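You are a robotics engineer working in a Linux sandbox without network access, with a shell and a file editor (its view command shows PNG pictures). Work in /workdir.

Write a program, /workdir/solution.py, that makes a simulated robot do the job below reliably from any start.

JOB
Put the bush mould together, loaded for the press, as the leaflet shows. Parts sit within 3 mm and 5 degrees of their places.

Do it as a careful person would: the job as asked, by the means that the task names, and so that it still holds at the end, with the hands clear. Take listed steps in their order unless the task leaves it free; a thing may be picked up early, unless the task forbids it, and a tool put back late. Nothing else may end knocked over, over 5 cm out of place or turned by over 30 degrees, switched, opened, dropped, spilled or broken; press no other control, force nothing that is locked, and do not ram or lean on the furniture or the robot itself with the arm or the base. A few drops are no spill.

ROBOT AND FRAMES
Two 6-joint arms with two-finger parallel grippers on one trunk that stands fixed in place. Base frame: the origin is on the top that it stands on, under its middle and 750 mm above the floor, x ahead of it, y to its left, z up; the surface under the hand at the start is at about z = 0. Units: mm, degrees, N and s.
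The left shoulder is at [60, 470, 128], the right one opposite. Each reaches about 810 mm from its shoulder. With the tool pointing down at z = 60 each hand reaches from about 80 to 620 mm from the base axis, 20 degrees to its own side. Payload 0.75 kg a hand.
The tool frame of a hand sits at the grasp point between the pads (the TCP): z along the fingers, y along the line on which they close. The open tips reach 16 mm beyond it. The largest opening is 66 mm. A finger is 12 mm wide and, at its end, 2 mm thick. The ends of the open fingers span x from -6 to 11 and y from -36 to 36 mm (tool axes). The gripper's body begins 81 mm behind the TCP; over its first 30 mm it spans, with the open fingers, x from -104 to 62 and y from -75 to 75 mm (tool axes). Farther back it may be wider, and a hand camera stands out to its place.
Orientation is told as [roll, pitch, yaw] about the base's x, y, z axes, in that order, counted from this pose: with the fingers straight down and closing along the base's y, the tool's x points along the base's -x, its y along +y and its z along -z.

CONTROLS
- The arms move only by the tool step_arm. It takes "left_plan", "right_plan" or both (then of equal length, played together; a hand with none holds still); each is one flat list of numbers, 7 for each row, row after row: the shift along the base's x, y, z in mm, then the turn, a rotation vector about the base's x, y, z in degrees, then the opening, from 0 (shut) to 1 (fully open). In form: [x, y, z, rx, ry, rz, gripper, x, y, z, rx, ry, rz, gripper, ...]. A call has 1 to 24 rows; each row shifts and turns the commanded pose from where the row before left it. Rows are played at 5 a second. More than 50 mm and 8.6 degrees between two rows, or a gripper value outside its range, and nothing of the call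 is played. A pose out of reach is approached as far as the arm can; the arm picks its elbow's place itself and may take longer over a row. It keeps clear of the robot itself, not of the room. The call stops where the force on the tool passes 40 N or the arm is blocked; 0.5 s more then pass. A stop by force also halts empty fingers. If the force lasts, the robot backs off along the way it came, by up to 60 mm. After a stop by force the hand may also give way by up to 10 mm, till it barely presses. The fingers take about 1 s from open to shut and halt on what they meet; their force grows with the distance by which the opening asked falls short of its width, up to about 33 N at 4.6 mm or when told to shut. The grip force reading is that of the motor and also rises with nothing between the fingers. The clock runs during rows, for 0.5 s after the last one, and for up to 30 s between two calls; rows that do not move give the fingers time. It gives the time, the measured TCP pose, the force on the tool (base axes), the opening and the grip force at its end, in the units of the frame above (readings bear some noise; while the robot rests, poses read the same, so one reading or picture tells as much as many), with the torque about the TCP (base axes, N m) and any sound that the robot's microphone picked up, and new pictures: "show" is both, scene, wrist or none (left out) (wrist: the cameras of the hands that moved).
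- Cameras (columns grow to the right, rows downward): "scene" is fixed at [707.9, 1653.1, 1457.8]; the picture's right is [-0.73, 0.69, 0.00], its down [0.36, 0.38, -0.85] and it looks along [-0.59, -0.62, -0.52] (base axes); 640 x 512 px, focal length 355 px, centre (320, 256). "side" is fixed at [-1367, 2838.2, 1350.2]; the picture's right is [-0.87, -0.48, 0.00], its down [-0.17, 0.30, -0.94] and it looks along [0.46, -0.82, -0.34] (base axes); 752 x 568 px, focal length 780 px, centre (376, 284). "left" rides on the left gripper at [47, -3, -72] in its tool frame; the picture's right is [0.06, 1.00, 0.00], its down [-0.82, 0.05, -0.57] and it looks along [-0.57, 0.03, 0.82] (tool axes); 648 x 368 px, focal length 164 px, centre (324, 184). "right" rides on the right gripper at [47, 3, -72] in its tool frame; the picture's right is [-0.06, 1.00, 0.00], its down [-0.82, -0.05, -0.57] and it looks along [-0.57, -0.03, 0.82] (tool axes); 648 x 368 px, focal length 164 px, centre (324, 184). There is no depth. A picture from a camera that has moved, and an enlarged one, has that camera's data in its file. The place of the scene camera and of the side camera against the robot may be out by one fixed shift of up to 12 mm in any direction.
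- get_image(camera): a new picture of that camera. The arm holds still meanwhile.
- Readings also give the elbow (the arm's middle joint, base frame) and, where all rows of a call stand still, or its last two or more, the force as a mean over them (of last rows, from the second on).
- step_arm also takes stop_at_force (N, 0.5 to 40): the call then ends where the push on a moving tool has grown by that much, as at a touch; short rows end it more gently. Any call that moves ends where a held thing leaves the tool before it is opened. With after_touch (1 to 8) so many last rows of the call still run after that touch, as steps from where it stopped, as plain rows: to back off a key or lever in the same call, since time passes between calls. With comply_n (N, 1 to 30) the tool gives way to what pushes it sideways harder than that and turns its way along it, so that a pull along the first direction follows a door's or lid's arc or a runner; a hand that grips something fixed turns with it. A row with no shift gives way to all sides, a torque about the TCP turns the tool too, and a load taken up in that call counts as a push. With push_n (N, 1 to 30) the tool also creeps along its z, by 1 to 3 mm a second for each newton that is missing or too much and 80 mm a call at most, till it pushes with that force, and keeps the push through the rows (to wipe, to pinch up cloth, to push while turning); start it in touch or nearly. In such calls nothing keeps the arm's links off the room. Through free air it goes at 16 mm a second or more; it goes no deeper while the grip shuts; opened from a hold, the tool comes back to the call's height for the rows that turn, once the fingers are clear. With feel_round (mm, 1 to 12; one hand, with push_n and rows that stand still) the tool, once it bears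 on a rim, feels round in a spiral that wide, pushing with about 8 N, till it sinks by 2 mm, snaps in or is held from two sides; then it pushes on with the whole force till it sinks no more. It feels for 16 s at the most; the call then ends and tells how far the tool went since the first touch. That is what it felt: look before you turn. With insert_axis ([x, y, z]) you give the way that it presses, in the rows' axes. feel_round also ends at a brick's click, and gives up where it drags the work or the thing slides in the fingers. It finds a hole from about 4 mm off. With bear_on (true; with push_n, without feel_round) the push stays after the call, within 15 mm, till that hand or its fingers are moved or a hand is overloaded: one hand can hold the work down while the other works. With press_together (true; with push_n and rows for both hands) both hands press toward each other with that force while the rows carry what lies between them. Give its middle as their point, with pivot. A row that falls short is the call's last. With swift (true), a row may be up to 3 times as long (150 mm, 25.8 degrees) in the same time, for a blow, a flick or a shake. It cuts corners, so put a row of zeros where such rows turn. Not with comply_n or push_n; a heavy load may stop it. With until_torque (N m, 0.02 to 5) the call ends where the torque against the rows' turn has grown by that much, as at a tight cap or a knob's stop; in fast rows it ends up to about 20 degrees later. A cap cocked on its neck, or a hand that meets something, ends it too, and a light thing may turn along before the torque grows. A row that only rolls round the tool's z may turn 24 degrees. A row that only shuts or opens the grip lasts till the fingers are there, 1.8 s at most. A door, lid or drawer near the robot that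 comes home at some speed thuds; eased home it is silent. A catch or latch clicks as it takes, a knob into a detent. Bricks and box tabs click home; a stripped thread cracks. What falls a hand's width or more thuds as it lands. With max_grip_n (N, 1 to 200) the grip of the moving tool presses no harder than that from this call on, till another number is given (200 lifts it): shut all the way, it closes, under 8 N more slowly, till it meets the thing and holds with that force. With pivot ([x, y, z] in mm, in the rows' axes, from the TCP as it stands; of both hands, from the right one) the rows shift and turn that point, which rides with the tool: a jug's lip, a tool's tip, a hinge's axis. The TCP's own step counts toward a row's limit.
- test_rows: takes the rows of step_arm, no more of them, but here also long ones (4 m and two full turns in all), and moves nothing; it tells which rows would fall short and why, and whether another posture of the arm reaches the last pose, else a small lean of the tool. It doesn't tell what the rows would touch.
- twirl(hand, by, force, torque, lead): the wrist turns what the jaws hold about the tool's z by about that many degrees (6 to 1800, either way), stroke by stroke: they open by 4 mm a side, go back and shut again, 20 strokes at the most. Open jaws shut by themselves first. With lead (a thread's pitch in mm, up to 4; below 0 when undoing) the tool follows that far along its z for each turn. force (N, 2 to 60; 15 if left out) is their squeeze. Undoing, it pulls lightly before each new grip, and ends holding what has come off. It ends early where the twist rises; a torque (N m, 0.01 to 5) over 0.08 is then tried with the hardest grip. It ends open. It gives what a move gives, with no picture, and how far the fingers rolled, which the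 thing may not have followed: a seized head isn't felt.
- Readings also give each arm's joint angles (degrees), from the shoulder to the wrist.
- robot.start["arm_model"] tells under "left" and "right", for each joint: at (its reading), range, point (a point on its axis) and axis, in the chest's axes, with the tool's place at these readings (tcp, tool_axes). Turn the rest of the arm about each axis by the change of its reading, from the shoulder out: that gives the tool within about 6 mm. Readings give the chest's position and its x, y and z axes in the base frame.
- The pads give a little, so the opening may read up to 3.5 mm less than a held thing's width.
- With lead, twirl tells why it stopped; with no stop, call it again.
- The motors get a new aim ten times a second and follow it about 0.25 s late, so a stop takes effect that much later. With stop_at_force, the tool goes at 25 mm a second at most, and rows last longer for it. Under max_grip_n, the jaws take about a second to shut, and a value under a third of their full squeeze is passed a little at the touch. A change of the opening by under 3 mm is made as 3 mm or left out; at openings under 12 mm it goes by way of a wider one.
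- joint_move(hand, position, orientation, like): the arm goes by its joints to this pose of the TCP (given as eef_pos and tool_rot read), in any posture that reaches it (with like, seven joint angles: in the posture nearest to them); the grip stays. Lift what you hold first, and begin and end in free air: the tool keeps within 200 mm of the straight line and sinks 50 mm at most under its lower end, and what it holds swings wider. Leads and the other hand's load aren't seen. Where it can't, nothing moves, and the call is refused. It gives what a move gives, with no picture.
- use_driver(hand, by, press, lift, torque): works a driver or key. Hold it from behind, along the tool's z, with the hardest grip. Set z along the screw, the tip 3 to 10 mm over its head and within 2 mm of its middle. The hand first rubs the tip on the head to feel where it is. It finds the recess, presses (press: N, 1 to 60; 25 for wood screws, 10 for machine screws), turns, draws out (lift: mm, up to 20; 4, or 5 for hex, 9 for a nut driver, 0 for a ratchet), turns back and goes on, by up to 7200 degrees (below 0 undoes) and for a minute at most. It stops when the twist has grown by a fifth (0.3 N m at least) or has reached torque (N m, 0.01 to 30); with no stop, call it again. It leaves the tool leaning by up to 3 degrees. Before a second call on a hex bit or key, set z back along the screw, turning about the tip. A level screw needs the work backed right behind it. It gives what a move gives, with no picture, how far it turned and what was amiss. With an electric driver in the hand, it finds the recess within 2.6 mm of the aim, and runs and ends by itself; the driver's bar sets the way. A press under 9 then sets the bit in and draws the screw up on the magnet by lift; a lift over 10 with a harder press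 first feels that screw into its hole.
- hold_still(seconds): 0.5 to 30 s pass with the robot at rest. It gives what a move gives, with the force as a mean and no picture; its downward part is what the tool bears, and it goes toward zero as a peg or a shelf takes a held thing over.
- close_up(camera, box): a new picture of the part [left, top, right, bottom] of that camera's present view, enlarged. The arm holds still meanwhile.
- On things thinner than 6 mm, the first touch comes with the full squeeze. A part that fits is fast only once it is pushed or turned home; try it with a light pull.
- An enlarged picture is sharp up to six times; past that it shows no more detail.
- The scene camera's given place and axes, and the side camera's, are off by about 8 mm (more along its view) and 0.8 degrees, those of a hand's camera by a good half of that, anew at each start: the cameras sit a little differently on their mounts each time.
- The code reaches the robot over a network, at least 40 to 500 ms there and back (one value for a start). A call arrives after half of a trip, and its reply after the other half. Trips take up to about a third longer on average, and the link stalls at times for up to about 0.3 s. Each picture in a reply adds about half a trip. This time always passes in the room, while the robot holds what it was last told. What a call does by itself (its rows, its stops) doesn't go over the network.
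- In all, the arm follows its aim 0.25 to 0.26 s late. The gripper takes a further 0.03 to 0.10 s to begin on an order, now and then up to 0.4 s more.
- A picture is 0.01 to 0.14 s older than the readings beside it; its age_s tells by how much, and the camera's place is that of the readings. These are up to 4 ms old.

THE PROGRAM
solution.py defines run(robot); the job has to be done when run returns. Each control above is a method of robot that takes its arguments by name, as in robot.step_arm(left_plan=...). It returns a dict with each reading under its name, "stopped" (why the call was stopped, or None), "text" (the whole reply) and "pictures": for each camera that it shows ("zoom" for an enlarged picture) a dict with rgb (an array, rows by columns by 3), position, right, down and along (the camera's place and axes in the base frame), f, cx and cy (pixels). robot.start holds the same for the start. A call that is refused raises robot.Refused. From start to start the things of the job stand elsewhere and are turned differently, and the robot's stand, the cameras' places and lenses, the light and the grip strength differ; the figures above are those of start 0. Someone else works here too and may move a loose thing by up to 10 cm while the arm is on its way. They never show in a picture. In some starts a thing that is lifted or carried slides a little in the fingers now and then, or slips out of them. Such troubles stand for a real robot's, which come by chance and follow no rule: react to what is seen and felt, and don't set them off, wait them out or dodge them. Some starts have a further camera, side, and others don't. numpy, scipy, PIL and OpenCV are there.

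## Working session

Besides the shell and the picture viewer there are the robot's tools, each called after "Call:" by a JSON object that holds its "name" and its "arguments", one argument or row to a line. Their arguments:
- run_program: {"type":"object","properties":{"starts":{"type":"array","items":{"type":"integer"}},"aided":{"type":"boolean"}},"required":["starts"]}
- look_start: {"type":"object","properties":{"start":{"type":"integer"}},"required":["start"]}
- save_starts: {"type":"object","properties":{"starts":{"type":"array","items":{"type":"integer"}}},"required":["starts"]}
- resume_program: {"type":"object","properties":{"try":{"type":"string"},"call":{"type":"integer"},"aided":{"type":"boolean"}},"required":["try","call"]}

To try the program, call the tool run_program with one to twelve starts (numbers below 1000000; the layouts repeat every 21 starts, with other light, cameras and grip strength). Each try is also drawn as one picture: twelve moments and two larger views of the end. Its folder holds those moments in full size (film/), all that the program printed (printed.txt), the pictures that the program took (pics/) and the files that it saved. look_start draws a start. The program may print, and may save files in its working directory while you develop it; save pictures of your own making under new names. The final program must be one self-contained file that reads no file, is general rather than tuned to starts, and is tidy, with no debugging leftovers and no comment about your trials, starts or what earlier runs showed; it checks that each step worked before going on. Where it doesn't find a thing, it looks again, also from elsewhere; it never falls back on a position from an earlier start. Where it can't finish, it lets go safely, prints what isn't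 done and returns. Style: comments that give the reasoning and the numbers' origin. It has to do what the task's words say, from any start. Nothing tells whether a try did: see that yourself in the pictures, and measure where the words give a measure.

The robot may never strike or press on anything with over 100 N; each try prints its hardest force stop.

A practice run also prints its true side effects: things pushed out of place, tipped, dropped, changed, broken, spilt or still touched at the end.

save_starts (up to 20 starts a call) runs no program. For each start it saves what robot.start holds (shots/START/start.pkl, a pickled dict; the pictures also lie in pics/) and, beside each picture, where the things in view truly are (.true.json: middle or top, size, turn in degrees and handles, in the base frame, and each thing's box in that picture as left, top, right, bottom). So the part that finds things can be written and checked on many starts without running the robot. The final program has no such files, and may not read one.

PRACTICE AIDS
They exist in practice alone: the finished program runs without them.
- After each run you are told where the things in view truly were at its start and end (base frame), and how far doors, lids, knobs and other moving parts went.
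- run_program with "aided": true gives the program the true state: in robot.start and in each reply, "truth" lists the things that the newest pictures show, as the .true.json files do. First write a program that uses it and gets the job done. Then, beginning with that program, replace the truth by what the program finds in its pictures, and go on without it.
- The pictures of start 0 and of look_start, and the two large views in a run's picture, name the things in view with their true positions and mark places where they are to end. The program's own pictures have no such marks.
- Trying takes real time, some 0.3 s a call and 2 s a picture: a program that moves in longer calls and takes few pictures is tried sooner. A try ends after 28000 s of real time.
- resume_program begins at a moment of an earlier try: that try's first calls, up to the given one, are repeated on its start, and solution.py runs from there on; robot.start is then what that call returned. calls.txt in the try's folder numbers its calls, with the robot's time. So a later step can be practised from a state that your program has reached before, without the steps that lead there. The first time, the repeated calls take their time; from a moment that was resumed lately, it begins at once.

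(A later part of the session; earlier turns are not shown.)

```bash
cd /workdir && cat src/30_arm.py
```

```text
# ---------------------------------------------------------------- an arm

JOINTS = [0, 1, 3, 4, 5, 6]         # the third of the seven readings is a dummy
# Half the band in which each joint stays put by friction, and the band's middle (measured with
# 2 mm steps). The shoulder's are for the wrist 400 mm out, and grow with that distance.
FRICTION = np.array([0.14, 0.64, 0.38, 0.15, 0.15, 0.13]) * DEG
SAG = np.array([0, -0.8, -0.37, 0, 0, 0]) * DEG
# How far a joint gives for each N mm, from its lag under a load and against a stop.
GIVE = np.array([0.25, 0.25, 0.2, 0.4, 0.4, 1.0]) * DEG / 1000
# How far off the readings may be: six joint zeros, the camera's mount, the arm's foot.
ERROR_SPREAD = np.r_[np.array([1, 1, 1, 3, 2, 2]) * DEG, [0.4 * DEG] * 3, [4.0] * 3,
                     [0.3 * DEG] * 3, 3.0, 3.0, 1.0]
# Joint ranges clear of the postures in which a small step of the tool is a large one of the
# joints: the arm stretched or folded, the wrist straight or over the shoulder.
EASY = np.array([(-60, -58, 16, -100, 20, -180), (150, 180, 166, 100, 180, 180)])
REST = 1        # rows without a shift that end a move, as the arm follows 0.25 s late


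class Arm:
    """One arm: where its tool truly is, and moves that allow for its joints' friction."""

    def __init__(self, robot, name):
        self.robot, self.name = robot, name
        self.side = 1 if name == "left" else -1
        start, model = robot.start, robot.start["arm_model"][name]
        chest = pose(np.array(start["chest axes"]).T, start["chest position"])
        self.axes = unit(np.array(model["axis"])[JOINTS] @ chest[:3, :3].T)
        self.points = apply(chest, np.array(model["point"])[JOINTS])
        self.zero = np.array(model["at"])[JOINTS] * DEG
        low, high = np.array(model["range"])[JOINTS].T
        self.limits = np.array([np.maximum(low + 4, EASY[0]), np.minimum(high - 4, EASY[1])]) * DEG
        u, _, v = np.linalg.svd(np.array(model["tool_axes"]).T)
        self.home = chest @ pose(u @ v, model["tcp"])
        self.shoulder = self.points[1]
        self.read(start)
        picture = start["pictures"][name]
        u, _, v = np.linalg.svd(np.array([picture[k] for k in ("right", "down", "along")]).T)
        self.told_mount = inverse(self.home) @ pose(u @ v, picture["position"])
        self.set_errors(np.zeros(18))
        self.aim, self.aim_known = None, False
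        self.grip = MAX_OPENING
        self.held = None        # a Body, with its pose in the tool frame
        # Command minus reading for each joint: the band's middle and half width, learnt on the way.
        self.band = np.c_[SAG, FRICTION]
        self.doubt = np.array([np.diag([0.7 * DEG, 0.3 * h]) ** 2 for h in FRICTION])
        self.heading = np.zeros(6)

    # -- kinematics

    def chain(self, q):
        """The tool pose that joint readings q stand for, and its Jacobian as nudges."""
        R, t, axes, points = np.eye(3), np.zeros(3), [], []
        for axis, point, angle in zip(self.axes, self.points, q - self.zero):
            axes.append(R @ axis)
            points.append(R @ point + t)
            R = R @ turn(axis * angle)
            t = points[-1] - R @ point
        T = pose(R, t) @ self.home
        return T, np.c_[axes, np.cross(axes, T[:3, 3] - points)].T

    def set_errors(self, errors):
        self.errors = errors
        self.mount = nudge(self.told_mount, errors[6:12])
        foot = pose(p=self.points[0])
        self.foot = nudge(foot, errors[12:]) @ inverse(foot)

    def tool(self, q=None):
        """Where the tool truly is at readings q (now, if none are given)."""
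        return self.foot @ self.chain((self.q if q is None else q) + self.errors[:6])[0]

    def solve(self, T, seed=None):
        """The readings at which the tool truly is at T, or None if it can't get there."""
        goal = inverse(self.foot) @ T
        q = self.rough(goal) if seed is None else seed + self.errors[:6]
        if q is None:
            return None
        for _ in range(12):
            now, J = self.chain(q)
            miss = gap(goal, now)
            if norm(miss[3:]) < 0.02 and norm(miss[:3]) < 1e-4:
                q = q - self.errors[:6]
                return q if self.slack(q) > 0 else None
            q = q + np.clip(np.linalg.lstsq(J, miss, rcond=None)[0], -0.5, 0.5)
        return None

    def wrist(self, T):
        """From the shoulder to the wrist, with the tool at T."""
        return apply(T @ inverse(self.home), self.points[4]) - self.shoulder

    def rough(self, T):
        """Elbow-up joint angles for T in closed form, taking the links' offsets as small."""
        wrist = self.wrist(T)
        upper, fore = self.points[2] - self.shoulder, self.points[4] - self.points[2]
        a, b, c = norm(upper), norm(fore), norm(wrist)
        if not 0.2 * (a + b) < c < a + b - 1:
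            return None

        def rise(v):
            return np.arctan2(v[2], norm(v[:2]))

        lift = rise(wrist) + np.arccos((a * a + c * c - b * b) / (2 * a * c))
        bend = np.arccos((c * c - a * a - b * b) / (2 * a * b))
        q = self.zero.copy()
        q[0] += self.axes[0, 2] * wrap(np.arctan2(wrist[1], wrist[0]) - np.arctan2(fore[1], fore[0]))
        q[1] -= lift - np.arctan2(upper[2], upper[:2] @ unit(fore[:2]))
        q[2] += bend - np.arccos(unit(upper) @ unit(fore))
        for _ in range(6):
            now, J = self.chain(q)
            q[3:] += np.clip(np.linalg.lstsq(J[:3, 3:], gap(T, now)[:3], rcond=None)[0], -0.8, 0.8)
        q[5] = wrap(q[5])
        return q

    def slack(self, q):
        """Degrees left to the nearest of the limits that this program keeps to."""
        return np.minimum(q - self.limits[0], self.limits[1] - q).min() / DEG

    # -- moves

    def read(self, reply):
        """Joint angles from a reply: the angles (0.04 degrees of noise) and the pose (0.15 mm)."""
        name = self.name
        q = np.array(reply[name + "_joint angles"])[JOINTS] * DEG
        R = Rotation.from_euler("xyz", reply[name + "_tool_rot"], degrees=True).as_matrix()
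        T, J = self.chain(q)
        weights = 1 / np.r_[[0.04 * DEG] * 3, [0.15] * 3] ** 2
        miss = gap(pose(R @ FINGERS_DOWN, reply[name + "_eef_pos"]), T)
        self.q = q + np.linalg.solve(J.T * weights @ J + np.eye(6) / (0.04 * DEG) ** 2, J.T * weights @ miss)
        self.opening = reply[name + "_opening"]
        self.force = np.array(reply[name + "_contact_force"])

    def play(self, aims, rest=REST, **options):
        """Send commanded poses as rows."""
        rows, aim = [], self.aim
        for new in list(aims) + [aims[-1]] * rest:
            step = gap(new, aim)
            parts = int(max(norm(step[3:]) / 48, norm(step[:3]) / (8.3 * DEG))) + 1
            rows += [np.r_[step[3:] / parts, step[:3] / parts / DEG, self.grip / MAX_OPENING]] * parts
            aim = new
        for i in range(0, len(rows), 24):
            reply = self.robot.step_arm(**{self.name + "_plan": np.ravel(rows[i:i + 24]).tolist()}, **options)
            self.read(reply)
            if reply["stopped"]:
                self.aim, self.aim_known = self.chain(self.q + self.band[:, 0] * self.lever(self.q))[0], False
                raise Trouble("the %s arm was stopped: %s" % (self.name, reply["stopped"]))
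        self.aim = aim

    def lever(self, q):
        return np.array([1, max(0.4, norm(self.wrist(self.chain(q)[0])[:2]) / 400), 1, 1, 1, 1])

    def follow(self, path, rest=REST, free=True, push=0.0):
        """Take the joints through the readings in `path`, a row each.

        A joint trails its command by the edge of its friction band, so the command leads by
        that much in the direction in which the joint has to go. It also leads by what each
        joint gives under the load, less a `push` (N) that then acts straight down. After a move
        through `free` air, what the joints still trail by corrects the bands.
        """
        begin, last, aims = self.q.copy(), self.q, []
        lift = (self.held.kind.weight if self.held else 0) - push
        for q in path:
            moving = np.abs(q - last) > 0.02 * DEG
            self.heading = np.where(moving, np.sign(q - last), self.heading)
            last = np.where(moving, q, last)
            command = q + (self.band[:, 0] + self.heading * self.band[:, 1]) * self.lever(q)
            aims.append(self.chain(command + GIVE * self.chain(q)[1][5] * lift)[0])
        self.play(aims, rest)
        if free and self.aim_known:
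            self.learn((command - self.q) / self.lever(self.q), np.abs(self.q - begin).max())

    def learn(self, lag, travel):
        """A Kalman step for each joint's band; the bands drift with the posture."""
        drift = 0.15 * DEG + min(0.02 * travel, 0.2 * DEG)
        for j in range(6):
            P = self.doubt[j] + np.diag([drift, 0.15 * drift]) ** 2
            H = np.array([1.0, self.heading[j]])
            gain = P @ H / (H @ P @ H + (0.05 * DEG) ** 2)
            self.band[j] += gain * (lag[j] - H @ self.band[j])
            self.doubt[j] = P - np.outer(gain, H @ P)
        self.band[:, 1] = np.clip(self.band[:, 1], 0.3 * FRICTION, 2 * FRICTION)

    def timed(self, corners, pace, start=None):
        """Rows along straight joint moves through `corners`: at most `pace` mm or pace / 5
        degrees of the tool to a row, easing in and out."""
        corners = np.array([self.q if start is None else start] + list(corners))
        steps = [gap(self.tool(b), self.tool(a)) for a, b in zip(corners, corners[1:])]
        turns = np.abs(np.diff(corners, axis=0)).max(1) / DEG
        marks = np.r_[0, np.cumsum([max(norm(s[3:]), 5 * t, 1e-6) for s, t in zip(steps, turns)])]
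        count = int(marks[-1] / pace) + 3
        speed = np.minimum(1, np.minimum(np.arange(count) + 1, count - np.arange(count) - 0.5) / 2.5)
        at = np.cumsum(speed) / speed.sum() * marks[-1]
        return np.array([np.interp(at, marks, column) for column in corners.T]).T

    def reach(self, T, seed=None):
        q = self.solve(T, seed)
        if q is None:
            raise Trouble("a pose is out of the %s arm's reach" % self.name)
        return q

    def slide(self, T, pace=8.0, free=True, push=0.0):
        """Take the tool to T in a straight line; a short one is a single row, which strays least."""
        begin, path = self.tool(), [self.q]
        way = gap(T, begin)
        count = int(max(norm(way[3:]), 200 * norm(way[:3])) / pace) + 1
        for i in range(1, count + 1):
            path.append(self.reach(nudge(begin, way * i / count), path[-1]))
        self.follow(path[1:], REST + (pace > 8), free, push)

    def step(self, T, points, free=True, push=0.0):
        """One short row towards T that puts the tool's `points` on their vertical lines.

        To turn back one of the three large joints, its command has to jump across the friction
        band (10 mm and more at the tool), and it lands a millimetre off. So these only go on,
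        and the wrist makes up the rest by leaning the tool some tenths of a degree.
        """
        now, J = self.tool(), self.chain(self.q + self.errors[:6])[1]
        rows, wanted = [J[:3] / (0.7 * DEG)], [gap(T, now)[:3] / (0.7 * DEG)]
        for point in points:
            weights = 1 / np.array([0.15, 0.15, 0.7])
            rows.append(weights[:, None] * (J[3:] + np.cross(J[:3].T, now[:3, :3] @ point).T))
            wanted.append(weights * (apply(T, point) - apply(now, point)))
        going = self.heading * (1, 1, 1, 0, 0, 0)
        bounds = np.where(going > 0, 0, -np.inf), np.where(going < 0, 0, np.inf)
        change = lsq_linear(np.vstack(rows), np.concatenate(wanted), bounds, "bvls").x
        self.follow([self.q + change], REST + 1, free, push)

    def off_line(self, T, points):
        """How far the tool's `points` are beside where they would be at T."""
        return np.linalg.norm((apply(self.tool(), points) - apply(T, points))[:, :2], axis=1).max()

    def approach(self, T, points, within):
        """Bring the tool down to T in steps, until its `points` are `within` so many mm of their line.

        Every joint arrives from the side from which it will go on downwards: what it trails by
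        at one step is what it will trail by at the next.
        """
        first = self.reach(shifted(T, 6 * UP), self.q)
        ahead = self.reach(T, first) - first
        side = np.where(np.abs(ahead) > 0.03 * DEG, np.sign(ahead), np.where(first > self.q, 1, -1))
        run_up = side * np.maximum(np.abs(ahead), 0.3 * DEG)
        self.follow(np.vstack([self.timed([first - 1.5 * run_up], 14), first - np.outer((0.9, 0.3), run_up)]))
        for height in (3, 0, 0, 0, 0):
            self.step(shifted(T, height * UP), points)
            if not height and self.off_line(T, points) < within and self.tool()[2, 3] < T[2, 3] + 2:
                break
        if max(self.off_line(T, points), self.tool()[2, 3] - T[2, 3]) > 7:
            raise Surprise("the %s hand meets something on its way down" % self.name)

    def reset_aim(self):
        """Rows shift a commanded pose that no reading tells. After a joint move it is known."""
        self.aim = self.chain(self.q + self.band[:, 0] * self.lever(self.q))[0]
        angles = Rotation.from_matrix(self.aim[:3, :3] @ FINGERS_DOWN).as_euler("xyz", degrees=True)
        self.read(self.robot.joint_move(hand=self.name, position=self.aim[:3, 3].tolist(), orientation=angles.tolist(),
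                                        like=np.insert(self.q / DEG, 2, 0).tolist()))
        self.aim_known = True

    def set_grip(self, opening, **options):
        """A row that only works the fingers lasts until they are there."""
        self.grip = float(np.clip(opening, 0, MAX_OPENING))
        self.play([self.aim], **options)

    # -- pictures

    def picture(self, points=None, margin=12.0):
        """A picture enlarged on `points` and `margin` mm round them (six times at the most)."""
        if points is None:
            return View(self, self.robot.get_image(camera=self.name)["pictures"][self.name])
        local = apply(inverse(self.tool() @ self.mount), points)
        depth = np.maximum(local[:, 2:], 20)
        uv, edge = local[:, :2] / depth * FOCAL + (WIDTH / 2, HEIGHT / 2), margin * FOCAL / depth
        size = np.array([WIDTH, HEIGHT])
        low, high = np.clip((uv - edge).min(0), 0, size), np.clip((uv + edge).max(0), 0, size)
        half = max(1 / 6, ((high - low) / size).max()) * size / 2
        return self.enlarged(np.clip((low + high) / 2, half, size - half), half)

    def enlarged(self, middle, half):
        box = [int(round(v)) for v in np.r_[middle - half, middle + half]]
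        return View(self, self.robot.close_up(camera=self.name, box=box)["pictures"]["zoom"])


def calibrate(arms, sightings, fingertips, base):
    """Fit both arms' errors and the base's pose to what the cameras saw.

    `sightings` are (view, match) of the mould base and `fingertips` the same of the hands' own
    fingers; each match holds its pose and information relative to the camera.
    """
    def residuals(x):
        for i, arm in enumerate(arms):
            arm.set_errors(x[18 * i:18 * i + 18] * ERROR_SPREAD)
        T = flat(x[36], x[37], base[2, 3], x[38] / 100)
        out = [x[:36]]
        out += [root @ gap(inverse(view.arm.tool(view.q) @ view.arm.mount) @ T, seen)
                for view, seen, root in sightings]
        out += [root @ gap(inverse(view.arm.mount), seen) for view, seen, root in fingertips]
        return np.concatenate(out)

    start = np.r_[np.concatenate([arm.errors / ERROR_SPREAD for arm in arms]), base[:2, 3], 100 * yaw_of(base)]
    result = least_squares(residuals, start, loss="soft_l1", f_scale=2.5, max_nfev=12)
    residuals(result.x)     # leaves the arms with the errors that were found
    return flat(result.x[36], result.x[37], base[2, 3], result.x[38] / 100)


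def sighting(view, match):
    """A match relative to its camera, with the root of its information for `calibrate`.

    The readings' own noise (0.2 mm, 0.05 degrees) limits what one picture can tell.
    """
    to_camera = np.kron(np.eye(2), view.camera[:3, :3].T)
    lever = np.eye(6)
    lever[3:, :3] = np.cross(np.eye(3), match.T[:3, 3] - view.camera[:3, 3]).T
    noise = lever @ np.diag(np.r_[[0.05 * DEG] * 3, [0.2] * 3] ** 2) @ lever.T
    covariance = np.linalg.inv(match.information + 1e-6 * np.eye(6)) + noise
    root = np.linalg.cholesky(np.linalg.inv(to_camera @ covariance @ to_camera.T)).T
    return view, inverse(view.camera) @ match.T, root
```

```bash
cd /workdir && cat src/35_room.py src/40_bench.py
```

```text
# ---------------------------------------------------------------- clearances and ways

FAR = 25.0          # clearances aren't told beyond this
ROOMY = 14.0        # clearance for brisk moves, in which the tool strays by up to about 8 mm


def finger_solids(tool, opening):
    return [(FINGER, tool @ frame) for frame in finger_frames(opening)]


def hand_solids(tool, opening, held=None):
    load = solids_of([Body(held.kind, tool @ held.T)]) if held else []
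    return finger_solids(tool, opening) + [(solid, tool) for solid in HAND] + load


def lowest(solids):
    return min(apply(T, solid.corners)[:, 2].min() for solid, T in solids)


def highest(solids):
    return max(apply(T, solid.corners)[:, 2].max() for solid, T in solids)


def overlaps(body, others):
    points = np.vstack([apply(T, s.middle + 0.7 * (s.points - s.middle)) for s, T in solids_of([body])])
    return any(solid.distance(apply(inverse(T), points)).min() < 0 for solid, T in solids_of(others))


class Obstacles:
    """Solids that stand still."""

    def __init__(self, solids):
        self.solids = [(s, inverse(T), apply(T, s.points)) for s, T in solids]
        self.middles = np.array([apply(T, s.middle) for s, T in solids]).reshape(-1, 3)
        self.radii = np.array([s.radius for s, _ in solids])

    def clearance(self, moving):
        """Two convex bodies meet with an edge of one of them."""
        least = FAR
        for solid, T in moving:
            points, middle = apply(T, solid.points), apply(T, solid.middle)
            for i in np.nonzero(np.linalg.norm(self.middles - middle, axis=1) - self.radii - solid.radius < least)[0]:
                other, back, edges = self.solids[i]
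                if other.distance(apply(back, middle)) - solid.radius < least:
                    near = edges[np.linalg.norm(edges - middle, axis=1) < solid.radius + least]
                    least = min(least, other.distance(apply(back, points)).min(),
                                solid.distance(apply(inverse(T), near)).min(initial=FAR))
        return least


def climb(arm, q, room):
    """Joint readings straight up from q until `room(q)` is ample, or the reach ends."""
    path = [q]
    while room(path[-1]) < ROOMY + 2 and len(path) < 18:
        q = arm.solve(shifted(arm.tool(path[0]), 8 * len(path) * UP), path[-1])
        if q is None:
            break
        path.append(q)
    return path


def way(arm, start, goal, room):
    """Corners of a joint move that keeps `room(q)` mm clear: direct, else higher or nearer.

    Lifting at the shoulder and bending the elbow never leave the reach; the wrist makes up
    for both, so the tool keeps its lean.
    """
    def bent(q, lift, bend):
        change = np.array([0, -lift - 0.6 * bend, bend, 0, lift - 0.4 * bend, 0]) * DEG
        return np.clip(q + change, *arm.limits)

    needed, ways = min(ROOMY, room(start) - 1.5, room(goal) - 1.5), []
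    for lift, bend in itertools.product((0, 5, 10, 16, 24), (0, 25, 50, -25)):
        corners = [bent(start, lift, 0), bent(0.8 * start + 0.2 * goal, lift, bend),
                   bent(0.2 * start + 0.8 * goal, lift, bend), bent(goal, lift, 0), goal]
        ways.append((min(room(q) for q in arm.timed(corners, 14, start)), corners))
        if ways[-1][0] >= needed:
            break
    clear, corners = max(ways, key=lambda w: w[0])
    if clear < min(needed, 6):
        raise Trouble("the %s arm finds no free way" % arm.name)
    return corners


# ---------------------------------------------------------------- the bench

BENCH = np.array([(-40, -560), (660, 460)])      # the part of the top that the hands reach
LEAFLETS = np.array([(300, -400), (750, 850)])   # where a leaflet's foot could be in their way
ROUGH = np.r_[[4 * DEG] * 3, 20, 20, 15]         # how far off an uncalibrated camera may be
LYING_FLAT = np.r_[0.3 * DEG, 0.3 * DEG, 1, 30, 30, 1.0]
FOUND = 0.5     # merit from which a match counts; other things reach about 0.4, a part 0.6 to 0.9
PACE = 32       # mm a row between places: brisk, yet the lagging joints cut corners by little


def level(base):
    return flat(*base[:2, 3], BASE.height / 2, yaw_of(base))


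def has_colour(kind, T, views, others):
    """Black parts have a quarter of the top's brightness, brass has half its share of blue."""
    if not kind.colour:
        return True
    tints = np.vstack([view.tints(kind.shape, T, others) for view in views])
    if not len(tints):
        return False
    if kind.colour == "black":
        return np.percentile(tints.mean(1), 25) < 0.42
    return np.percentile(tints[:, 2] / (tints[:, 0] + 0.01), 25) < 0.7


class Bench:
    """Both arms and what is known to stand where."""

    def __init__(self, robot):
        self.robot = robot
        self.arms = [Arm(robot, "left"), Arm(robot, "right")]
        self.own = [Body(MAST, np.eye(4))] + [Body(ARM_FOOT, flat(*arm.shoulder[:2])) for arm in self.arms]
        self.base = None
        self.mould = [Body(BASE, np.eye(4))]    # the base and the parts in it, in the base's frame
        self.scenery, self.loose = [], []
        # A hand in transit keeps above the guide pins until the bench has been seen, then above
        # the small parts (41 mm), wherever someone may have moved them.
        self.floor = 100.0
        self.surveys = 0
        self.active = None

    def built(self, base=None):
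        return [Body(body.kind, (self.base if base is None else base) @ body.T) for body in self.mould]

    def bodies(self):
        return self.own + self.scenery + self.loose + ([] if self.base is None else self.built())

    # -- getting about

    def travel(self, arm, T):
        """Straight up out of tight places, across, and straight down to T; the other arm makes way."""
        if self.active not in (None, arm):
            self.park(self.active)
        self.active = arm
        obstacles = Obstacles(solids_of(self.bodies()))

        def room(q):
            moving = hand_solids(arm.tool(q), max(arm.opening, arm.grip), arm.held)
            return min(obstacles.clearance(moving), lowest(moving) - self.floor)

        out, down = climb(arm, arm.q, room), climb(arm, arm.reach(T), room)[::-1]
        if not arm.aim_known:
            arm.follow(arm.timed(out, 10))
            arm.reset_aim()
            out = [arm.q]
        legs = [(out, 12), ([out[-1]] + way(arm, out[-1], down[0], room), PACE), (down, 12)]
        arm.follow(np.vstack([arm.timed(leg[1:], pace, leg[0]) for leg, pace in legs if len(leg) > 1]), rest=2)

    def park(self, arm):
        self.travel(arm, pose(attitude(0, 0), (230, arm.side * 380, 220)))
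        self.active = None

    # -- calibration

    def sight_base(self, arm, view):
        """Find the base in a whole picture, then measure it in an enlarged one."""
        starts = candidates(BASE.shape, BASE.rest, np.pi, [view], *BENCH, 4)
        rough = best(fit(BASE.shape, T, [view], ROUGH, 6) for T in starts)
        if rough.merit() < 0.55:
            return None
        view = arm.picture(apply(rough.T, BASE.shape.corners()))
        match = best(fit(BASE.shape, rough.T, [view], ROUGH, reach) for reach in (1.5, 3, 6))
        return (view, match) if match.merit() > 0.65 else None

    def sight_fingertips(self, arm):
        shape = fingertips_shape(arm.opening)
        view = arm.picture(apply(arm.tool(), shape.sharp[:, 0]), 10)
        starts = [view.tool @ pose(p=shift) for shift in itertools.product((-4, 0, 4), (-4, 0, 4), (-4, 4))]
        match = best(fit(shape, T, [view], np.r_[[0.5 * DEG] * 3, 5, 5, 5], 3, 0.2, None, view.tool) for T in starts)
        return [sighting(view, match)] if match.score > 0.72 else []

    def calibrate(self):
        """Each hand's camera looks at the mould base from seven sides, and at its own fingers."""
        sightings, fingertips = [], []

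        def add(view, match):
            match.T = facing(match.T, self.base)
            sightings.append(sighting(view, match))
            self.base = calibrate(self.arms, sightings, fingertips, self.base)

        for arm in self.arms:
            arm.reset_aim()
            self.park(arm)
        for arm in self.arms:
            for x in (260, 140, 380):
                self.travel(arm, pose(attitude(0, 0), (x, arm.side * 60, 220)))
                found = self.sight_base(arm, arm.picture())
                if found:
                    break
            else:
                raise Trouble("the %s hand's camera doesn't find the mould base" % arm.name)
            if self.base is None:
                self.base = level(facing(found[1].T, flat(0, 0, 0, -np.pi / 2)))
            fingertips += self.sight_fingertips(arm)
            add(*found)
            outward = np.arctan2(*(self.base[:3, 3] - arm.shoulder)[1::-1])
            for yaw, lean, distance, beyond in ((70, 0, 230, -70), (0, 12, 210, -30), (-80, 0, 230, -70),
                                                (-35, 30, 230, 0), (35, 35, 290, 0), (0, 20, 270, -70)):
                R = attitude(outward + yaw * DEG, lean * DEG)
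                target = self.base[:3, 3] + beyond * np.array([np.cos(outward), np.sin(outward), 0])
                T = pose(R, target - R @ (arm.mount[:3, 3] + distance * np.array([-0.1, 0, 1])))
                if arm.solve(T) is None:
                    continue
                self.travel(arm, T)
                view, near = arm.picture(apply(self.base, BASE.shape.corners()), 20), self.base[:2, 3]
                starts = candidates(BASE.shape, BASE.rest, np.pi, [view], near - 30, near + 30, 2) + [self.base]
                match = best(fit(BASE.shape, T, [view], ROUGH, reach) for T in starts for reach in (2, 5))
                if match.merit() > FOUND:
                    add(view, match)
            fingertips += self.sight_fingertips(arm)
        self.base = calibrate(self.arms, sightings, fingertips, self.base)

    # -- what stands where

    def survey(self):
        """Each camera sees its side of the bench strip by strip, from other places each time.

        The fingers are in the picture's lower half, so the upper one is taken, enlarged twice.
        """
        ahead, aside, inward = ((0, 200, 0), (-25, 130, 25), (20, 290, -20))[self.surveys % 3]
        self.surveys += 1
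        views, half = [], np.array([WIDTH, HEIGHT]) / 4
        for arm in sorted(self.arms, key=lambda arm: arm is not self.active):
            arm.grip = MAX_OPENING
            for x, lean in ((390, 25), (370, 0), (230, 0), (90, 0)):
                T = pose(attitude(-arm.side * inward * DEG, lean * DEG), (x + ahead, arm.side * aside, 200))
                if arm.solve(T) is not None and Obstacles(solids_of(self.bodies())).clearance(hand_solids(T, MAX_OPENING)) > ROOMY:
                    self.travel(arm, T)
                    views += [arm.enlarged(half * (i, 1) + (shift, 0), half) for i, shift in ((1, 12), (3, -12))]
        return views

    def recognise(self, kind, starts, views, count, reach=2.5, within=()):
        """Up to `count` things of a kind that the views show near the poses `starts`."""
        known = self.bodies()
        taken, found = [body for body in known if body not in within], []
        matches = [fit(kind.shape, T, views, LYING_FLAT, reach, 0.7, known)
                   for T in starts if not overlaps(Body(kind, T), taken)]
        for match in sorted(matches, key=Match.merit, reverse=True):
            body = Body(kind, match.T)
            if (len(found) < count and match.merit() > FOUND and not overlaps(body, taken + found)
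                    and has_colour(kind, match.T, views, known)):
                found.append(body)
        return found

    def search(self, kind, rest, views, count, area=BENCH):
        """Things of a kind that lie as `rest`. A small outline fits in many places, so many are tried."""
        yaws = 0 if kind.is_round and tilt_of(rest) < 1 else np.pi
        starts = candidates(kind.shape, rest, yaws, views, *area, 8 if kind.length > 100 else 70)
        return self.recognise(kind, starts, views, count)

    def identify(self, views, wanted):
        """Find the mould, the scenery and the `wanted` parts; returns those that are missing."""
        mould = Assembly(self.mould)
        match = fit(mould, self.base, views, LYING_FLAT, 3, 0.7)
        if match.merit() < FOUND:
            starts = candidates(BASE.shape, BASE.rest, np.pi, views, *BENCH, 8)
            match = best([match] + [fit(mould, facing(T, self.base), views, LYING_FLAT, 3, 0.7) for T in starts])
        self.base = level(match.T)
        self.scenery, self.loose = [], []
        blocks = self.search(BLOCK, BLOCK.rest, views, 1)
        self.scenery += blocks
        # Only a leaflet's foot line lies level, and that tells little of where it ends.
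        feet = candidates(LEAFLET.shape, flat(0, 0, 0, -30 * DEG), 60 * DEG, views, *LEAFLETS, 16)
        self.scenery += self.recognise(LEAFLET, [T @ flat(x, y) for T in feet for x in (0, 7, 14) for y in (-16, 0, 16)], views, 2, 4)

        def missing(kind):
            return wanted.count(kind) - sum(body.kind is kind for body in self.loose)

        # Large things come first, as their edges mimic small ones.
        kinds = sorted(dict.fromkeys(wanted), key=lambda kind: -kind.length)
        for kind in kinds:
            if kind is GUIDE_PIN:
                starts = [block.T @ place for block in blocks for place in BLOCK_PLACES]
                self.loose += self.recognise(kind, starts, views, missing(kind), within=blocks)
            else:
                self.loose += self.search(kind, kind.rest, views, missing(kind))
        # What has slipped from a hand may lie on its side, or on top of something.
        supports = [(0.0, BENCH)]
        for body in self.built() + blocks + self.loose:
            if body.kind.length > 100:
                corners = apply(body.T, body.shape.corners())
                supports.append((corners[:, 2].max(), (corners[:, :2].min(0), corners[:, :2].max(0))))
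        for (height, area), kind in itertools.product(supports, kinds):
            lying = [pose(turn([0, np.pi / 2, 0]), kind.width / 2 * UP)] if kind.is_round else []
            for rest in lying + [kind.rest]:
                if missing(kind):
                    self.loose += self.search(kind, shifted(rest, height * UP), views, missing(kind), area)
        self.floor = 32.0
        return [kind for kind in kinds if missing(kind)]

    def take_stock(self, wanted):
        views = []
        for _ in range(3):
            views += self.survey()
            if not self.identify(views, wanted):
                break
```

```bash
cd /workdir && cat src/50_job.py src/90_run.py
```

```text
# ---------------------------------------------------------------- the job

class Place:
    """Where a part goes, in the base's frame. From `entry` mm above it something guides it."""

    def __init__(self, kind, T, entry):
        self.kind, self.T, self.entry = kind, T, entry
        self.yaws = np.arange(24) * 15 * DEG if kind.is_round else (0, np.pi)
        self.body = None        # the part that was let go here


def leaflet_places():
    """The leaflet's steps 2 to 9. Each begins on the right, where fewer parts can easily be brought."""
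    top = BASE.height / 2
    guide_tops, core_tops = (top - HOLE_DEPTH + pin.height for pin in (GUIDE_PIN, CORE_PIN))
    cavity_top = top + CAVITY_PLATE.height
    pot_top = cavity_top + POT_PLATE.height
    charge_top = pot_top - POT_DEPTH + CHARGE.height
    # The plunger plate's holes begin 12 mm above the plunger's face.
    steps = [(GUIDE_PIN, GUIDE_X, top - HOLE_DEPTH, top), (CORE_PIN, CORE_X, top - HOLE_DEPTH, top),
             (TUBE, CORE_X, top, core_tops), (CAVITY_PLATE, [0], top, guide_tops),
             (SHELL, CORE_X, top, cavity_top), (POT_PLATE, [0], cavity_top, guide_tops),
             (CHARGE, CHARGE_X, pot_top - POT_DEPTH, pot_top), (PLUNGER_PLATE, [0], charge_top, guide_tops - 12)]
    return [Place(kind, flat(x, 0, foot + kind.height / 2), mouth - foot) for kind, xs, foot, mouth in steps for x in xs]


def is_plate(kind):
    return kind.length > 100


def top_plate(bodies):
    return [body for body in bodies if is_plate(body.kind)][-1]


def room_to_open(kind):
    """An opening that leaves 5 mm on either side of a part."""
    return min(MAX_OPENING, kind.width + 10)


def upended(T, up):
    """A round part's pose with that end called its top which points along `up`."""
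    return T if T[:3, 2] @ up > 0 else T @ pose(np.diag([1.0, -1, -1]))


def grasp(body, yaw, lean):
    """The tool pose that takes a body by its top, and the body's pose in that tool frame."""
    kind, T = body.kind, body.T
    corner = 6 * abs(np.sin(lean))      # a leaning fingertip's corner is that much below its middle
    if tilt_of(T) < 45 * DEG:
        T = upended(T, UP)
        R, depth = T[:3, :3] @ attitude(yaw, lean), kind.bite / 2 - corner
    else:
        R, depth = attitude(np.arctan2(T[1, 2], T[0, 2]) + yaw, lean), min(5, kind.width / 2 - 2 - corner)
        T = upended(T, -R[:, 2] * (1, 1, 0))
    tip = apply(T, (kind.height - kind.bite) / 2 * UP) + R[:, 2] * depth / np.cos(lean)
    tool = pose(R, tip - R @ TIP)
    return tool, Body(kind, inverse(tool) @ T)


class Option:
    """A way to do something, and how easy it is for the arm (see Job.ease)."""

    def __init__(self, ease=-np.inf, **what):
        self.ease = ease
        self.__dict__.update(what)

    def __bool__(self):
        return bool(self.ease > -np.inf)


def easiest(options):
    return max(options, key=lambda option: option.ease, default=Option())


HOVER = 16.0        # a held part's height over its entry while the camera looks
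EASY_ENOUGH = 20.0  # of 21.3: no need to look for a better way


class Job(Bench):
    def __init__(self, robot):
        super().__init__(robot)
        self.to_do = leaflet_places()
        self.stock_known = False

    # -- planning

    def ease(self, arm, tool, kind, rise, bodies):
        """Points for working at a pose and `rise` mm above it: up to 12 for clearance, 4.5 for
        slack in the joints and 4.8 for a bent elbow, which places the tool more precisely."""
        q = arm.solve(tool)
        high = None if q is None else arm.solve(shifted(tool, rise * UP), q)
        if high is None:
            return -np.inf
        hand = hand_solids(tool, room_to_open(kind))
        bottom = lowest(hand)
        # What is lower than the fingertips can't be met on the way down.
        obstacles = Obstacles([solid for solid in solids_of(bodies) if highest([solid]) > bottom - 0.5])
        clear = min(obstacles.clearance(hand), lowest(hand[2:]))
        if clear < 2.5:
            return -np.inf
        return (min(clear, 12) + 0.3 * min(arm.slack(q), arm.slack(high), 15)
                + 0.12 * min(min(q[2], high[2]) / DEG - 20, 40) - (0.02 * abs(q[3]) + 0.004 * abs(q[5])) / DEG)

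    def release_height(self, tool, rim):
        """How far above its place a part is let go, so that the fingertips stay above the rim."""
        return max(0.0, rim + 0.8 - lowest(finger_solids(tool, 0)))

    def plan_seat(self, arm, held, place):
        """How to turn a held part for its place."""
        target = self.base @ place.T
        rim = highest(solids_of([top_plate(self.built())]))
        # What the part goes over ends up between the fingers with it.
        bodies = [body for body in self.bodies() if is_plate(body.kind) or norm((body.T - target)[:2, 3]) > 5]
        options = []
        for yaw in place.yaws:
            seat = place.T @ flat(0, 0, 0, yaw)
            tool = self.base @ seat @ inverse(held.T)
            height = self.release_height(tool, rim)
            if height < place.entry - 3:
                ease = self.ease(arm, shifted(tool, height * UP), held.kind, place.entry + HOVER + 8 - height, bodies)
                options.append(Option(ease, seat=seat, height=height))
        return easiest(options)

    def plan_spot(self, arm, held, spots):
        """How to stand a held part on one of some free spots."""
        kind, options = held.kind, []
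        for spot, yaw in itertools.product(spots, np.arange(12) * 30 * DEG):
            T = flat(*spot, 0, yaw) @ kind.rest
            if Obstacles(solids_of(self.bodies())).clearance(solids_of([Body(kind, T)])) > 20:
                options.append(Option(self.ease(arm, T @ inverse(held.T), kind, 50, self.bodies()), T=T))
        return easiest(options)

    def free_spots(self, kind):
        """Places with room round them, those first that are within easy reach of both arms."""
        obstacles = Obstacles(solids_of(self.bodies()))
        disc = post((0, 1, kind.width / 2 + 10), (0, 60, kind.width / 2 + 25))
        spots = [(x, y) for x in range(130, 440, 25) for y in range(-400, 301, 25)
                 if obstacles.clearance([(disc, flat(x, y))]) > 15]
        return sorted(spots, key=lambda spot: abs(spot[1]) + 0.5 * abs(spot[0] - 170))

    def plan_pick(self, body, onward):
        """The arm and grasp for a body; `onward(arm, held)` plans what follows with it."""
        kind, options = body.kind, []
        others = [other for other in self.bodies() if other is not body]
        upright = tilt_of(body.T) < 45 * DEG
        yaws = np.arange(24) * 15 * DEG if upright and kind.is_round else (0, np.pi)
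        # A lying part has to turn by a right angle: half of it before the grasp, half after.
        for lean in (0, 10, 20, -12, 30, -24) if upright else (45, -45, 40, -40, 50):
            for arm in self.arms:
                picks = []
                for yaw in yaws:
                    tool, held = grasp(body, yaw, lean * DEG)
                    ease = self.ease(arm, tool, kind, kind.bite + 45, others)
                    picks.append(Option(ease, arm=arm, body=body, yaw=yaw, lean=lean * DEG, held=held))
                for pick in picks if not upright else [easiest(picks)]:
                    if pick:
                        pick.then = onward(arm, pick.held)
                        pick.ease = (pick.ease + pick.then.ease - 0.1 * abs(lean)) / 2
                        options.append(pick)
            if easiest(options).ease > EASY_ENOUGH - 0.1 * abs(lean) - 1:
                break
        return easiest(options)

    def plan(self, place):
        """The part to fetch for a place: straight there, or else by way of a free spot."""
        def seat(arm, held):
            return self.plan_seat(arm, held, place)

        parts = [body for body in self.loose if body.kind is place.kind]
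        if not parts:
            raise Trouble("no %s is in sight" % place.kind.name)
        # One that has missed its place would be in the way of the next.
        parts = [body for body in parts if (np.abs(apply(inverse(self.base), body.T[:3, 3])[:2])
                                            < (BASE.length / 2, BASE.width / 2)).all()] or parts
        direct = easiest(self.plan_pick(body, seat) for body in parts)
        if direct.ease > 12:
            return direct
        for spot in self.free_spots(place.kind)[:12:2]:
            relay = easiest(self.plan_pick(body, lambda arm, held: self.plan_spot(arm, held, [spot])) for body in parts)
            if relay.ease > direct.ease and self.plan_pick(Body(place.kind, relay.then.T), seat).ease > max(direct.ease, 12):
                return relay
        if not direct:
            raise Trouble("neither arm can bring a %s to its place" % place.kind.name)
        return direct

    # -- picking

    def look_at(self, arm, body):
        """Measure a loose part from close by. It may have been moved since the survey."""
        kind, others = body.kind, [other for other in self.bodies() if other is not body]
        view = arm.picture(apply(body.T, body.shape.corners()), 18)
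        spread = np.r_[0.7 * DEG, 0.7 * DEG, 10 * DEG, 10, 10, 2.5]
        starts = [shifted(body.T, (x, y, 0)) for x, y in ((0, 0), (4, 0), (-4, 0), (0, 4), (0, -4))]
        match = best(fit(body.shape, T, [view], spread, 2.5, 0.3, others, body.T) for T in starts)
        if match.merit() < FOUND or not has_colour(kind, match.T, [view], others):
            raise Surprise("the %s isn't where it was" % kind.name)
        body.T = match.T

    def pick(self, plan):
        arm, body, kind = plan.arm, plan.body, plan.body.kind
        arm.grip = room_to_open(kind)
        self.travel(arm, shifted(grasp(body, plan.yaw, plan.lean)[0], (kind.bite + 25) * UP))
        self.look_at(arm, body)
        tool = grasp(body, plan.yaw, plan.lean)[0]
        over = highest(solids_of([body])) + 3 - lowest(finger_solids(tool, 0))
        arm.approach(shifted(tool, over * UP), [TIP], 1.5)
        arm.slide(shifted(tool, 2.5 * UP), free=False)
        for _ in range(4):
            miss = apply(arm.tool(), TIP) - apply(tool, TIP)
            if norm(miss) > 8:
                raise Surprise("the fingers met something on their way down to the %s" % kind.name)
            if abs(miss @ tool[:3, 1]) < 0.8 and norm(miss[:2]) < 1.5 and miss[2] < 1.2:
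                break
            arm.step(tool, [TIP])
        arm.set_grip(0, rest=2, max_grip_n=15 if kind is CHARGE else 200)
        self.loose.remove(body)
        # The pads centre the part between them.
        T = inverse(arm.tool()) @ (upended(body.T, -tool[:3, 2]) if kind.is_round else body.T)
        arm.held = Body(kind, shifted(T, -apply(T, (kind.height - kind.bite) / 2 * UP) * (0, 1, 0)))
        self.check_hold(arm)

    def check_hold(self, arm):
        """The opening reads up to 3.5 mm less than a held thing's width."""
        kind = arm.held.kind
        if not -5.5 < arm.opening - kind.width < 2:
            arm.held = None
            arm.grip = max(arm.opening + 6, room_to_open(kind))
            raise Surprise("the fingers stand %.1f mm apart, so they don't hold the %s" % (arm.opening, kind.name))

    def look_in_hand(self, arm, view):
        """Measure how the held part sits. The pads leave it free to slide and turn along them.

        Unless it has slipped, it is within a degree and a millimetre of where it was taken. Steel
        over steel shows faintly, so a pose far from there has to fit clearly better.
        """
        held, axes = arm.held, np.kron(np.eye(2), view.tool[:3, :3])
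        T = view.tool @ held.T
        firm, loose = (axes @ np.diag(np.r_[np.array(turns) * DEG, shifts] ** 2) @ axes.T for turns, shifts in
                       (((0.7, 0.7, 0.7), (1, 0.5, 1.5)), ((1.5, 8, 1.5), (5, 0.8, 5))))
        match = fit(held.shape, T, [view], firm, 1, 0.2)
        starts = [T] if match.merit() > 0.68 else [
            nudge(T, np.r_[angle * DEG * view.tool[:3, 1], 0, 0, -drop])
            for drop in (0, 3, 6, 9, 13) for angle in (0, 7, -7, 15, -15)]
        slipped = best(fit(held.shape, start, [view], loose, 2.5, 0.2) for start in starts)
        if slipped.merit() > match.merit() + 0.05:
            match = slipped
        if match.merit() < 0.35:
            raise Trouble("the %s doesn't show between the fingers as it should" % held.kind.name)
        held.T = inverse(view.tool) @ match.T

    # -- placing

    def look_at_mould(self, view, members, part):
        """The base's pose as a picture of the mould's `members` has it; `part` goes on them."""
        mould, spread = Assembly(members), np.r_[1.5 * DEG, 1.5 * DEG, 3 * DEG, 6, 6, 4]
        match = best(fit(mould, self.base, [view], spread, reach, 0.4, [part]) for reach in (1.5, 4))
        if match.merit() < 0.45:
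            raise Surprise("the mould isn't where it was")
        base = match.T
        if norm((base - self.base)[:2, 3]) > 4:
            self.base = level(base)
        if is_plate(part.kind):
            return base
        # The plate that takes a small part has a play of its own on the guide pins.
        plate = top_plate(members)
        others = [part] + [Body(body.kind, base @ body.T) for body in members if body is not plate]
        spread = np.r_[[0.3 * DEG] * 3, 0.8, 0.8, 0.5]
        return fit(plate.shape, base @ plate.T, [view], spread, 1.2, 0.2, others).T @ inverse(plate.T)

    def aim(self, arm, place):
        """Hover over a place and see the held part and the mould in one picture, so that what
        the arm is off by drops out. Returns the plan and the base's pose as seen."""
        kind = place.kind
        for _ in range(3):
            plan = self.plan_seat(arm, arm.held, place)
            if not plan:
                raise Trouble("the %s can't reach its place as it sits in the hand" % kind.name)
            hover = shifted(self.base @ plan.seat @ inverse(arm.held.T), (place.entry + HOVER) * UP)
            if is_plate(kind):
                # A plate would hide the mould, so it hovers beside it.
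                sides = [shifted(hover, side * self.base[:3, 1] + 10 * UP) for side in (80, -80)]
                hover = max(sides, key=lambda T: self.ease(arm, T, kind, 10, self.bodies()))
            self.travel(arm, hover)
            self.check_hold(arm)
            before = arm.held.T
            around = apply(self.base @ place.T, cuboid((-45, 45), (-30, 30), (0, 12)).corners)
            view = arm.picture(None if is_plate(kind) else np.vstack([around, apply(arm.tool() @ before, kind.shape.corners())]), 4)
            self.look_in_hand(arm, view)
            base = self.look_at_mould(view, self.mould, Body(kind, view.tool @ arm.held.T))
            if norm(gap(arm.held.T, before)[:3]) < 6 * DEG:
                return plan, base
        raise Trouble("the %s keeps turning in the fingers" % kind.name)

    def enter(self, arm, mouth, leading, within):
        """Start the held part into its place; tells whether it went in.

        With the tool at `mouth`, the part's `leading` points are level with what guides it. Each
        step strays by about 0.6 mm, so the part is only pushed while it is `within` so many mm of
        its line, and else moved across. A chamfer may need 10 N to draw it in.
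        """
        arm.approach(shifted(mouth, 2.5 * UP), leading, within)
        self.check_hold(arm)
        push = 0
        for _ in range(14):
            height = arm.tool()[2, 3] - mouth[2, 3]
            if height < -3.5 or push > 12:
                break
            if height > -1.5 and arm.off_line(mouth, leading) > within + 0.3:
                arm.step(shifted(mouth, min(height + 0.3, 2) * UP), leading, free=False)
            else:
                arm.step(shifted(mouth, (min(height, 0) - 2.5) * UP), leading, False, push)
                push += 4 * (arm.tool()[2, 3] - mouth[2, 3] > min(height, 0) - 1)
        return height < -3.5

    def lower(self, arm, goal):
        """Down along the tool's own line to the height of `goal`; tells whether it got there.

        The soft joints push with about 1.5 N for each mm that the command lies beyond what the
        part meets, so 10 mm at a time stays gentle.
        """
        line, push = arm.tool(), 0
        while push <= 8:
            height = arm.tool()[2, 3]
            if height < goal[2, 3] + 1.5:
                return True
            arm.slide(shifted(line, (max(goal[2, 3], height - 10) - line[2, 3]) * UP), 11, False, push)
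            push = 0 if arm.tool()[2, 3] < height - 1.5 else push + 4
        return arm.tool()[2, 3] < goal[2, 3] + 1.5

    def let_go(self, arm):
        """Take any push off before the fingers open, lest they drop, and rise clear."""
        kind, arm.held = arm.held.kind, None
        arm.follow([arm.q], free=False)
        arm.set_grip(room_to_open(kind), rest=2)
        arm.slide(shifted(arm.tool(), (kind.bite + 14) * UP), free=False)

    def insert(self, arm, place):
        """Put the held part in its place."""
        kind = place.kind
        for _ in range(5):
            plan, base = self.aim(arm, place)
            seated = base @ plan.seat @ inverse(arm.held.T)
            mouth = shifted(seated, place.entry * base[:3, 2])
            if is_plate(kind):
                arm.slide(shifted(mouth, (HOVER + 6) * UP), 16)
            leading = apply(arm.held.T, [(x, 0, -kind.height / 2) for x in (GUIDE_X if is_plate(kind) else [0])])
            if self.enter(arm, mouth, leading, 0.9 if is_plate(kind) else 0.6):
                self.lower(arm, shifted(seated, plan.height * UP))
                self.check_hold(arm)
                place.body = Body(kind, plan.seat)
                self.mould.append(place.body)
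                return self.let_go(arm)
            print("The %s stopped at the mouth of its place." % kind.name)
            arm.slide(shifted(arm.tool(), HOVER * UP), free=False)
        raise Trouble("the %s doesn't go in" % kind.name)

    def viewpoints(self, point):
        """Poses beside the mould from which a hand's camera looks down on a point at 45 degrees,
        so that heights show as well as shifts; the easiest first, and the arm that is there."""
        options = []
        for arm, yaw in itertools.product(self.arms, yaw_of(self.base) + np.array([90, -90, 55, -55, 125, -125]) * DEG):
            tool = pose(attitude(yaw, 0), point + turn(yaw * UP) @ (-85, 0, 60))
            ease = self.ease(arm, tool, CHARGE, 30, self.bodies()) + 10 * (arm is self.active)
            options.append(Option(ease, arm=arm, tool=tool))
        return sorted(filter(None, options), key=lambda option: -option.ease)

    def measure(self, arm, place):
        """How the part that was put in last sits, in the base's frame.

        The edges of a part that is home lie close to those of its seat and can draw a fit away,
        so a raised pose has to fit clearly better.
        """
        kind, seat, members = place.kind, place.body.T, self.mould[:-1]
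        half = np.array([max(50, kind.length / 2), 35, kind.height / 2])
        view = arm.picture(apply(self.base @ place.T, cuboid(*zip(-half, half)).corners), 6)
        base = self.look_at_mould(view, members, Body(kind, self.base @ seat))
        others, play = self.built(base)[:-1], 2.5 if kind is CHARGE else 0.6
        home = fit(kind.shape, base @ seat, [view], np.r_[DEG, DEG, play * DEG, play, play, 0.7], 1.5, 0.25, others)
        spread = np.r_[4 * DEG, 4 * DEG, 2 * play * DEG, 2 * play, 2 * play, 8]
        raised = best(fit(kind.shape, shifted(base @ seat, height * UP), [view], spread, 2.0, 0.25, others)
                      for height in np.arange(2, place.entry + 3, 4.0))
        match = raised if raised.merit() > home.merit() + 0.05 else home
        match.T = inverse(base) @ match.T
        return match

    def verify(self, place):
        """A part has to sit within 3 mm and 5 degrees; else, seen so twice, it counts as loose again."""
        kind = place.kind
        for option in self.viewpoints((self.base @ place.T)[:3, 3])[:2]:
            self.travel(option.arm, option.tool)
            match = self.measure(option.arm, place)
            off = gap(match.T, place.body.T)
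            if match.merit() > 0.35 and norm(off[3:]) < 2.5 and norm(off[:2] if kind.is_round else off[:3]) < 4 * DEG:
                return
        self.mould.remove(place.body)
        place.body = None
        if match.merit() < 0.35:
            raise Surprise("the %s doesn't show in its place" % kind.name)
        self.loose.append(Body(kind, self.base @ match.T))
        raise Trouble("the %s sits %.1f mm and %.1f degrees off its place" % (kind.name, norm(off[3:]), norm(off[:3]) / DEG))

    def stand(self, arm, plan):
        """Stand the held part on the top, as `plan_spot` planned it."""
        kind = arm.held.kind
        self.travel(arm, shifted(plan.T @ inverse(arm.held.T), 30 * UP))
        self.check_hold(arm)
        self.look_in_hand(arm, arm.picture(apply(arm.tool() @ arm.held.T, kind.shape.corners()), 15))
        tool = plan.T @ inverse(arm.held.T)
        arm.approach(shifted(tool, 3 * UP), [TIP], 3)
        arm.step(shifted(tool, -1.5 * UP), [TIP], free=False)
        self.loose.append(Body(kind, flat(*(arm.tool() @ arm.held.T)[:2, 3], 0, yaw_of(plan.T)) @ kind.rest))
        self.let_go(arm)

    def empty_hand(self, arm):
        """Stand what a hand holds on a free spot, or else lay it down there as it hangs."""
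        self.check_hold(arm)
        spots = sorted(self.free_spots(arm.held.kind), key=lambda spot: norm(spot - arm.tool()[:2, 3]))
        for spot in spots[:30:3]:
            plan = self.plan_spot(arm, arm.held, [spot])
            if plan.ease > 12:
                return self.stand(arm, plan)
        for spot in spots:
            tool = pose(arm.tool()[:3, :3], (*spot, 0))
            tool = shifted(tool, -lowest(hand_solids(tool, arm.opening, arm.held)) * UP)
            if self.ease(arm, tool, arm.held.kind, 50, self.bodies()) > 0:
                self.travel(arm, shifted(tool, 30 * UP))
                self.lower(arm, tool)
                self.stock_known = False
                return self.let_go(arm)
        raise Trouble("there is no spot to put down the %s" % arm.held.kind.name)

    # -- the whole

    def bring(self, place):
        for _ in range(3):
            plan = self.plan(place)
            self.pick(plan)
            if hasattr(plan.then, "seat"):
                return self.insert(plan.arm, place)
            self.stand(plan.arm, plan.then)
        raise Trouble("the %s doesn't get any nearer to its place" % place.kind.name)

    def fill(self, place):
        """One try at a place, from wherever the last one ended."""
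        for arm in self.arms:
            if arm.held:
                self.empty_hand(arm)
        if not (self.stock_known and (place.body or any(body.kind is place.kind for body in self.loose))):
            self.take_stock([later.kind for later in self.to_do if not later.body])
            self.stock_known = True
        if not place.body:
            self.bring(place)
        self.verify(place)

    def assemble(self):
        self.calibrate()
        while self.to_do:
            self.persist(self.fill, 8, self.to_do[0])
            self.to_do.pop(0)

    def persist(self, action, tries, *arguments):
        for left in reversed(range(tries)):
            try:
                return action(*arguments)
            except (Trouble, self.robot.Refused) as trouble:
                if not left:
                    raise Trouble(trouble)
                print("Trying again: %s." % trouble)
                if isinstance(trouble, Surprise):
                    self.stock_known = False

    def withdraw(self, arm):
        if arm.held:
            self.empty_hand(arm)
        self.park(arm)


def run(robot):
    job = Job(robot)
    try:
        job.assemble()
        print("The mould is together and loaded.")
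    except Trouble as trouble:
        print("Stopping, as %s. Not in the mould: %s." % (trouble, ", ".join(place.kind.name for place in job.to_do)))
    for arm in job.arms:
        try:
            job.persist(job.withdraw, 3, arm)
        except Trouble as trouble:
            print("The %s hand isn't clear: %s." % (arm.name, trouble))
```

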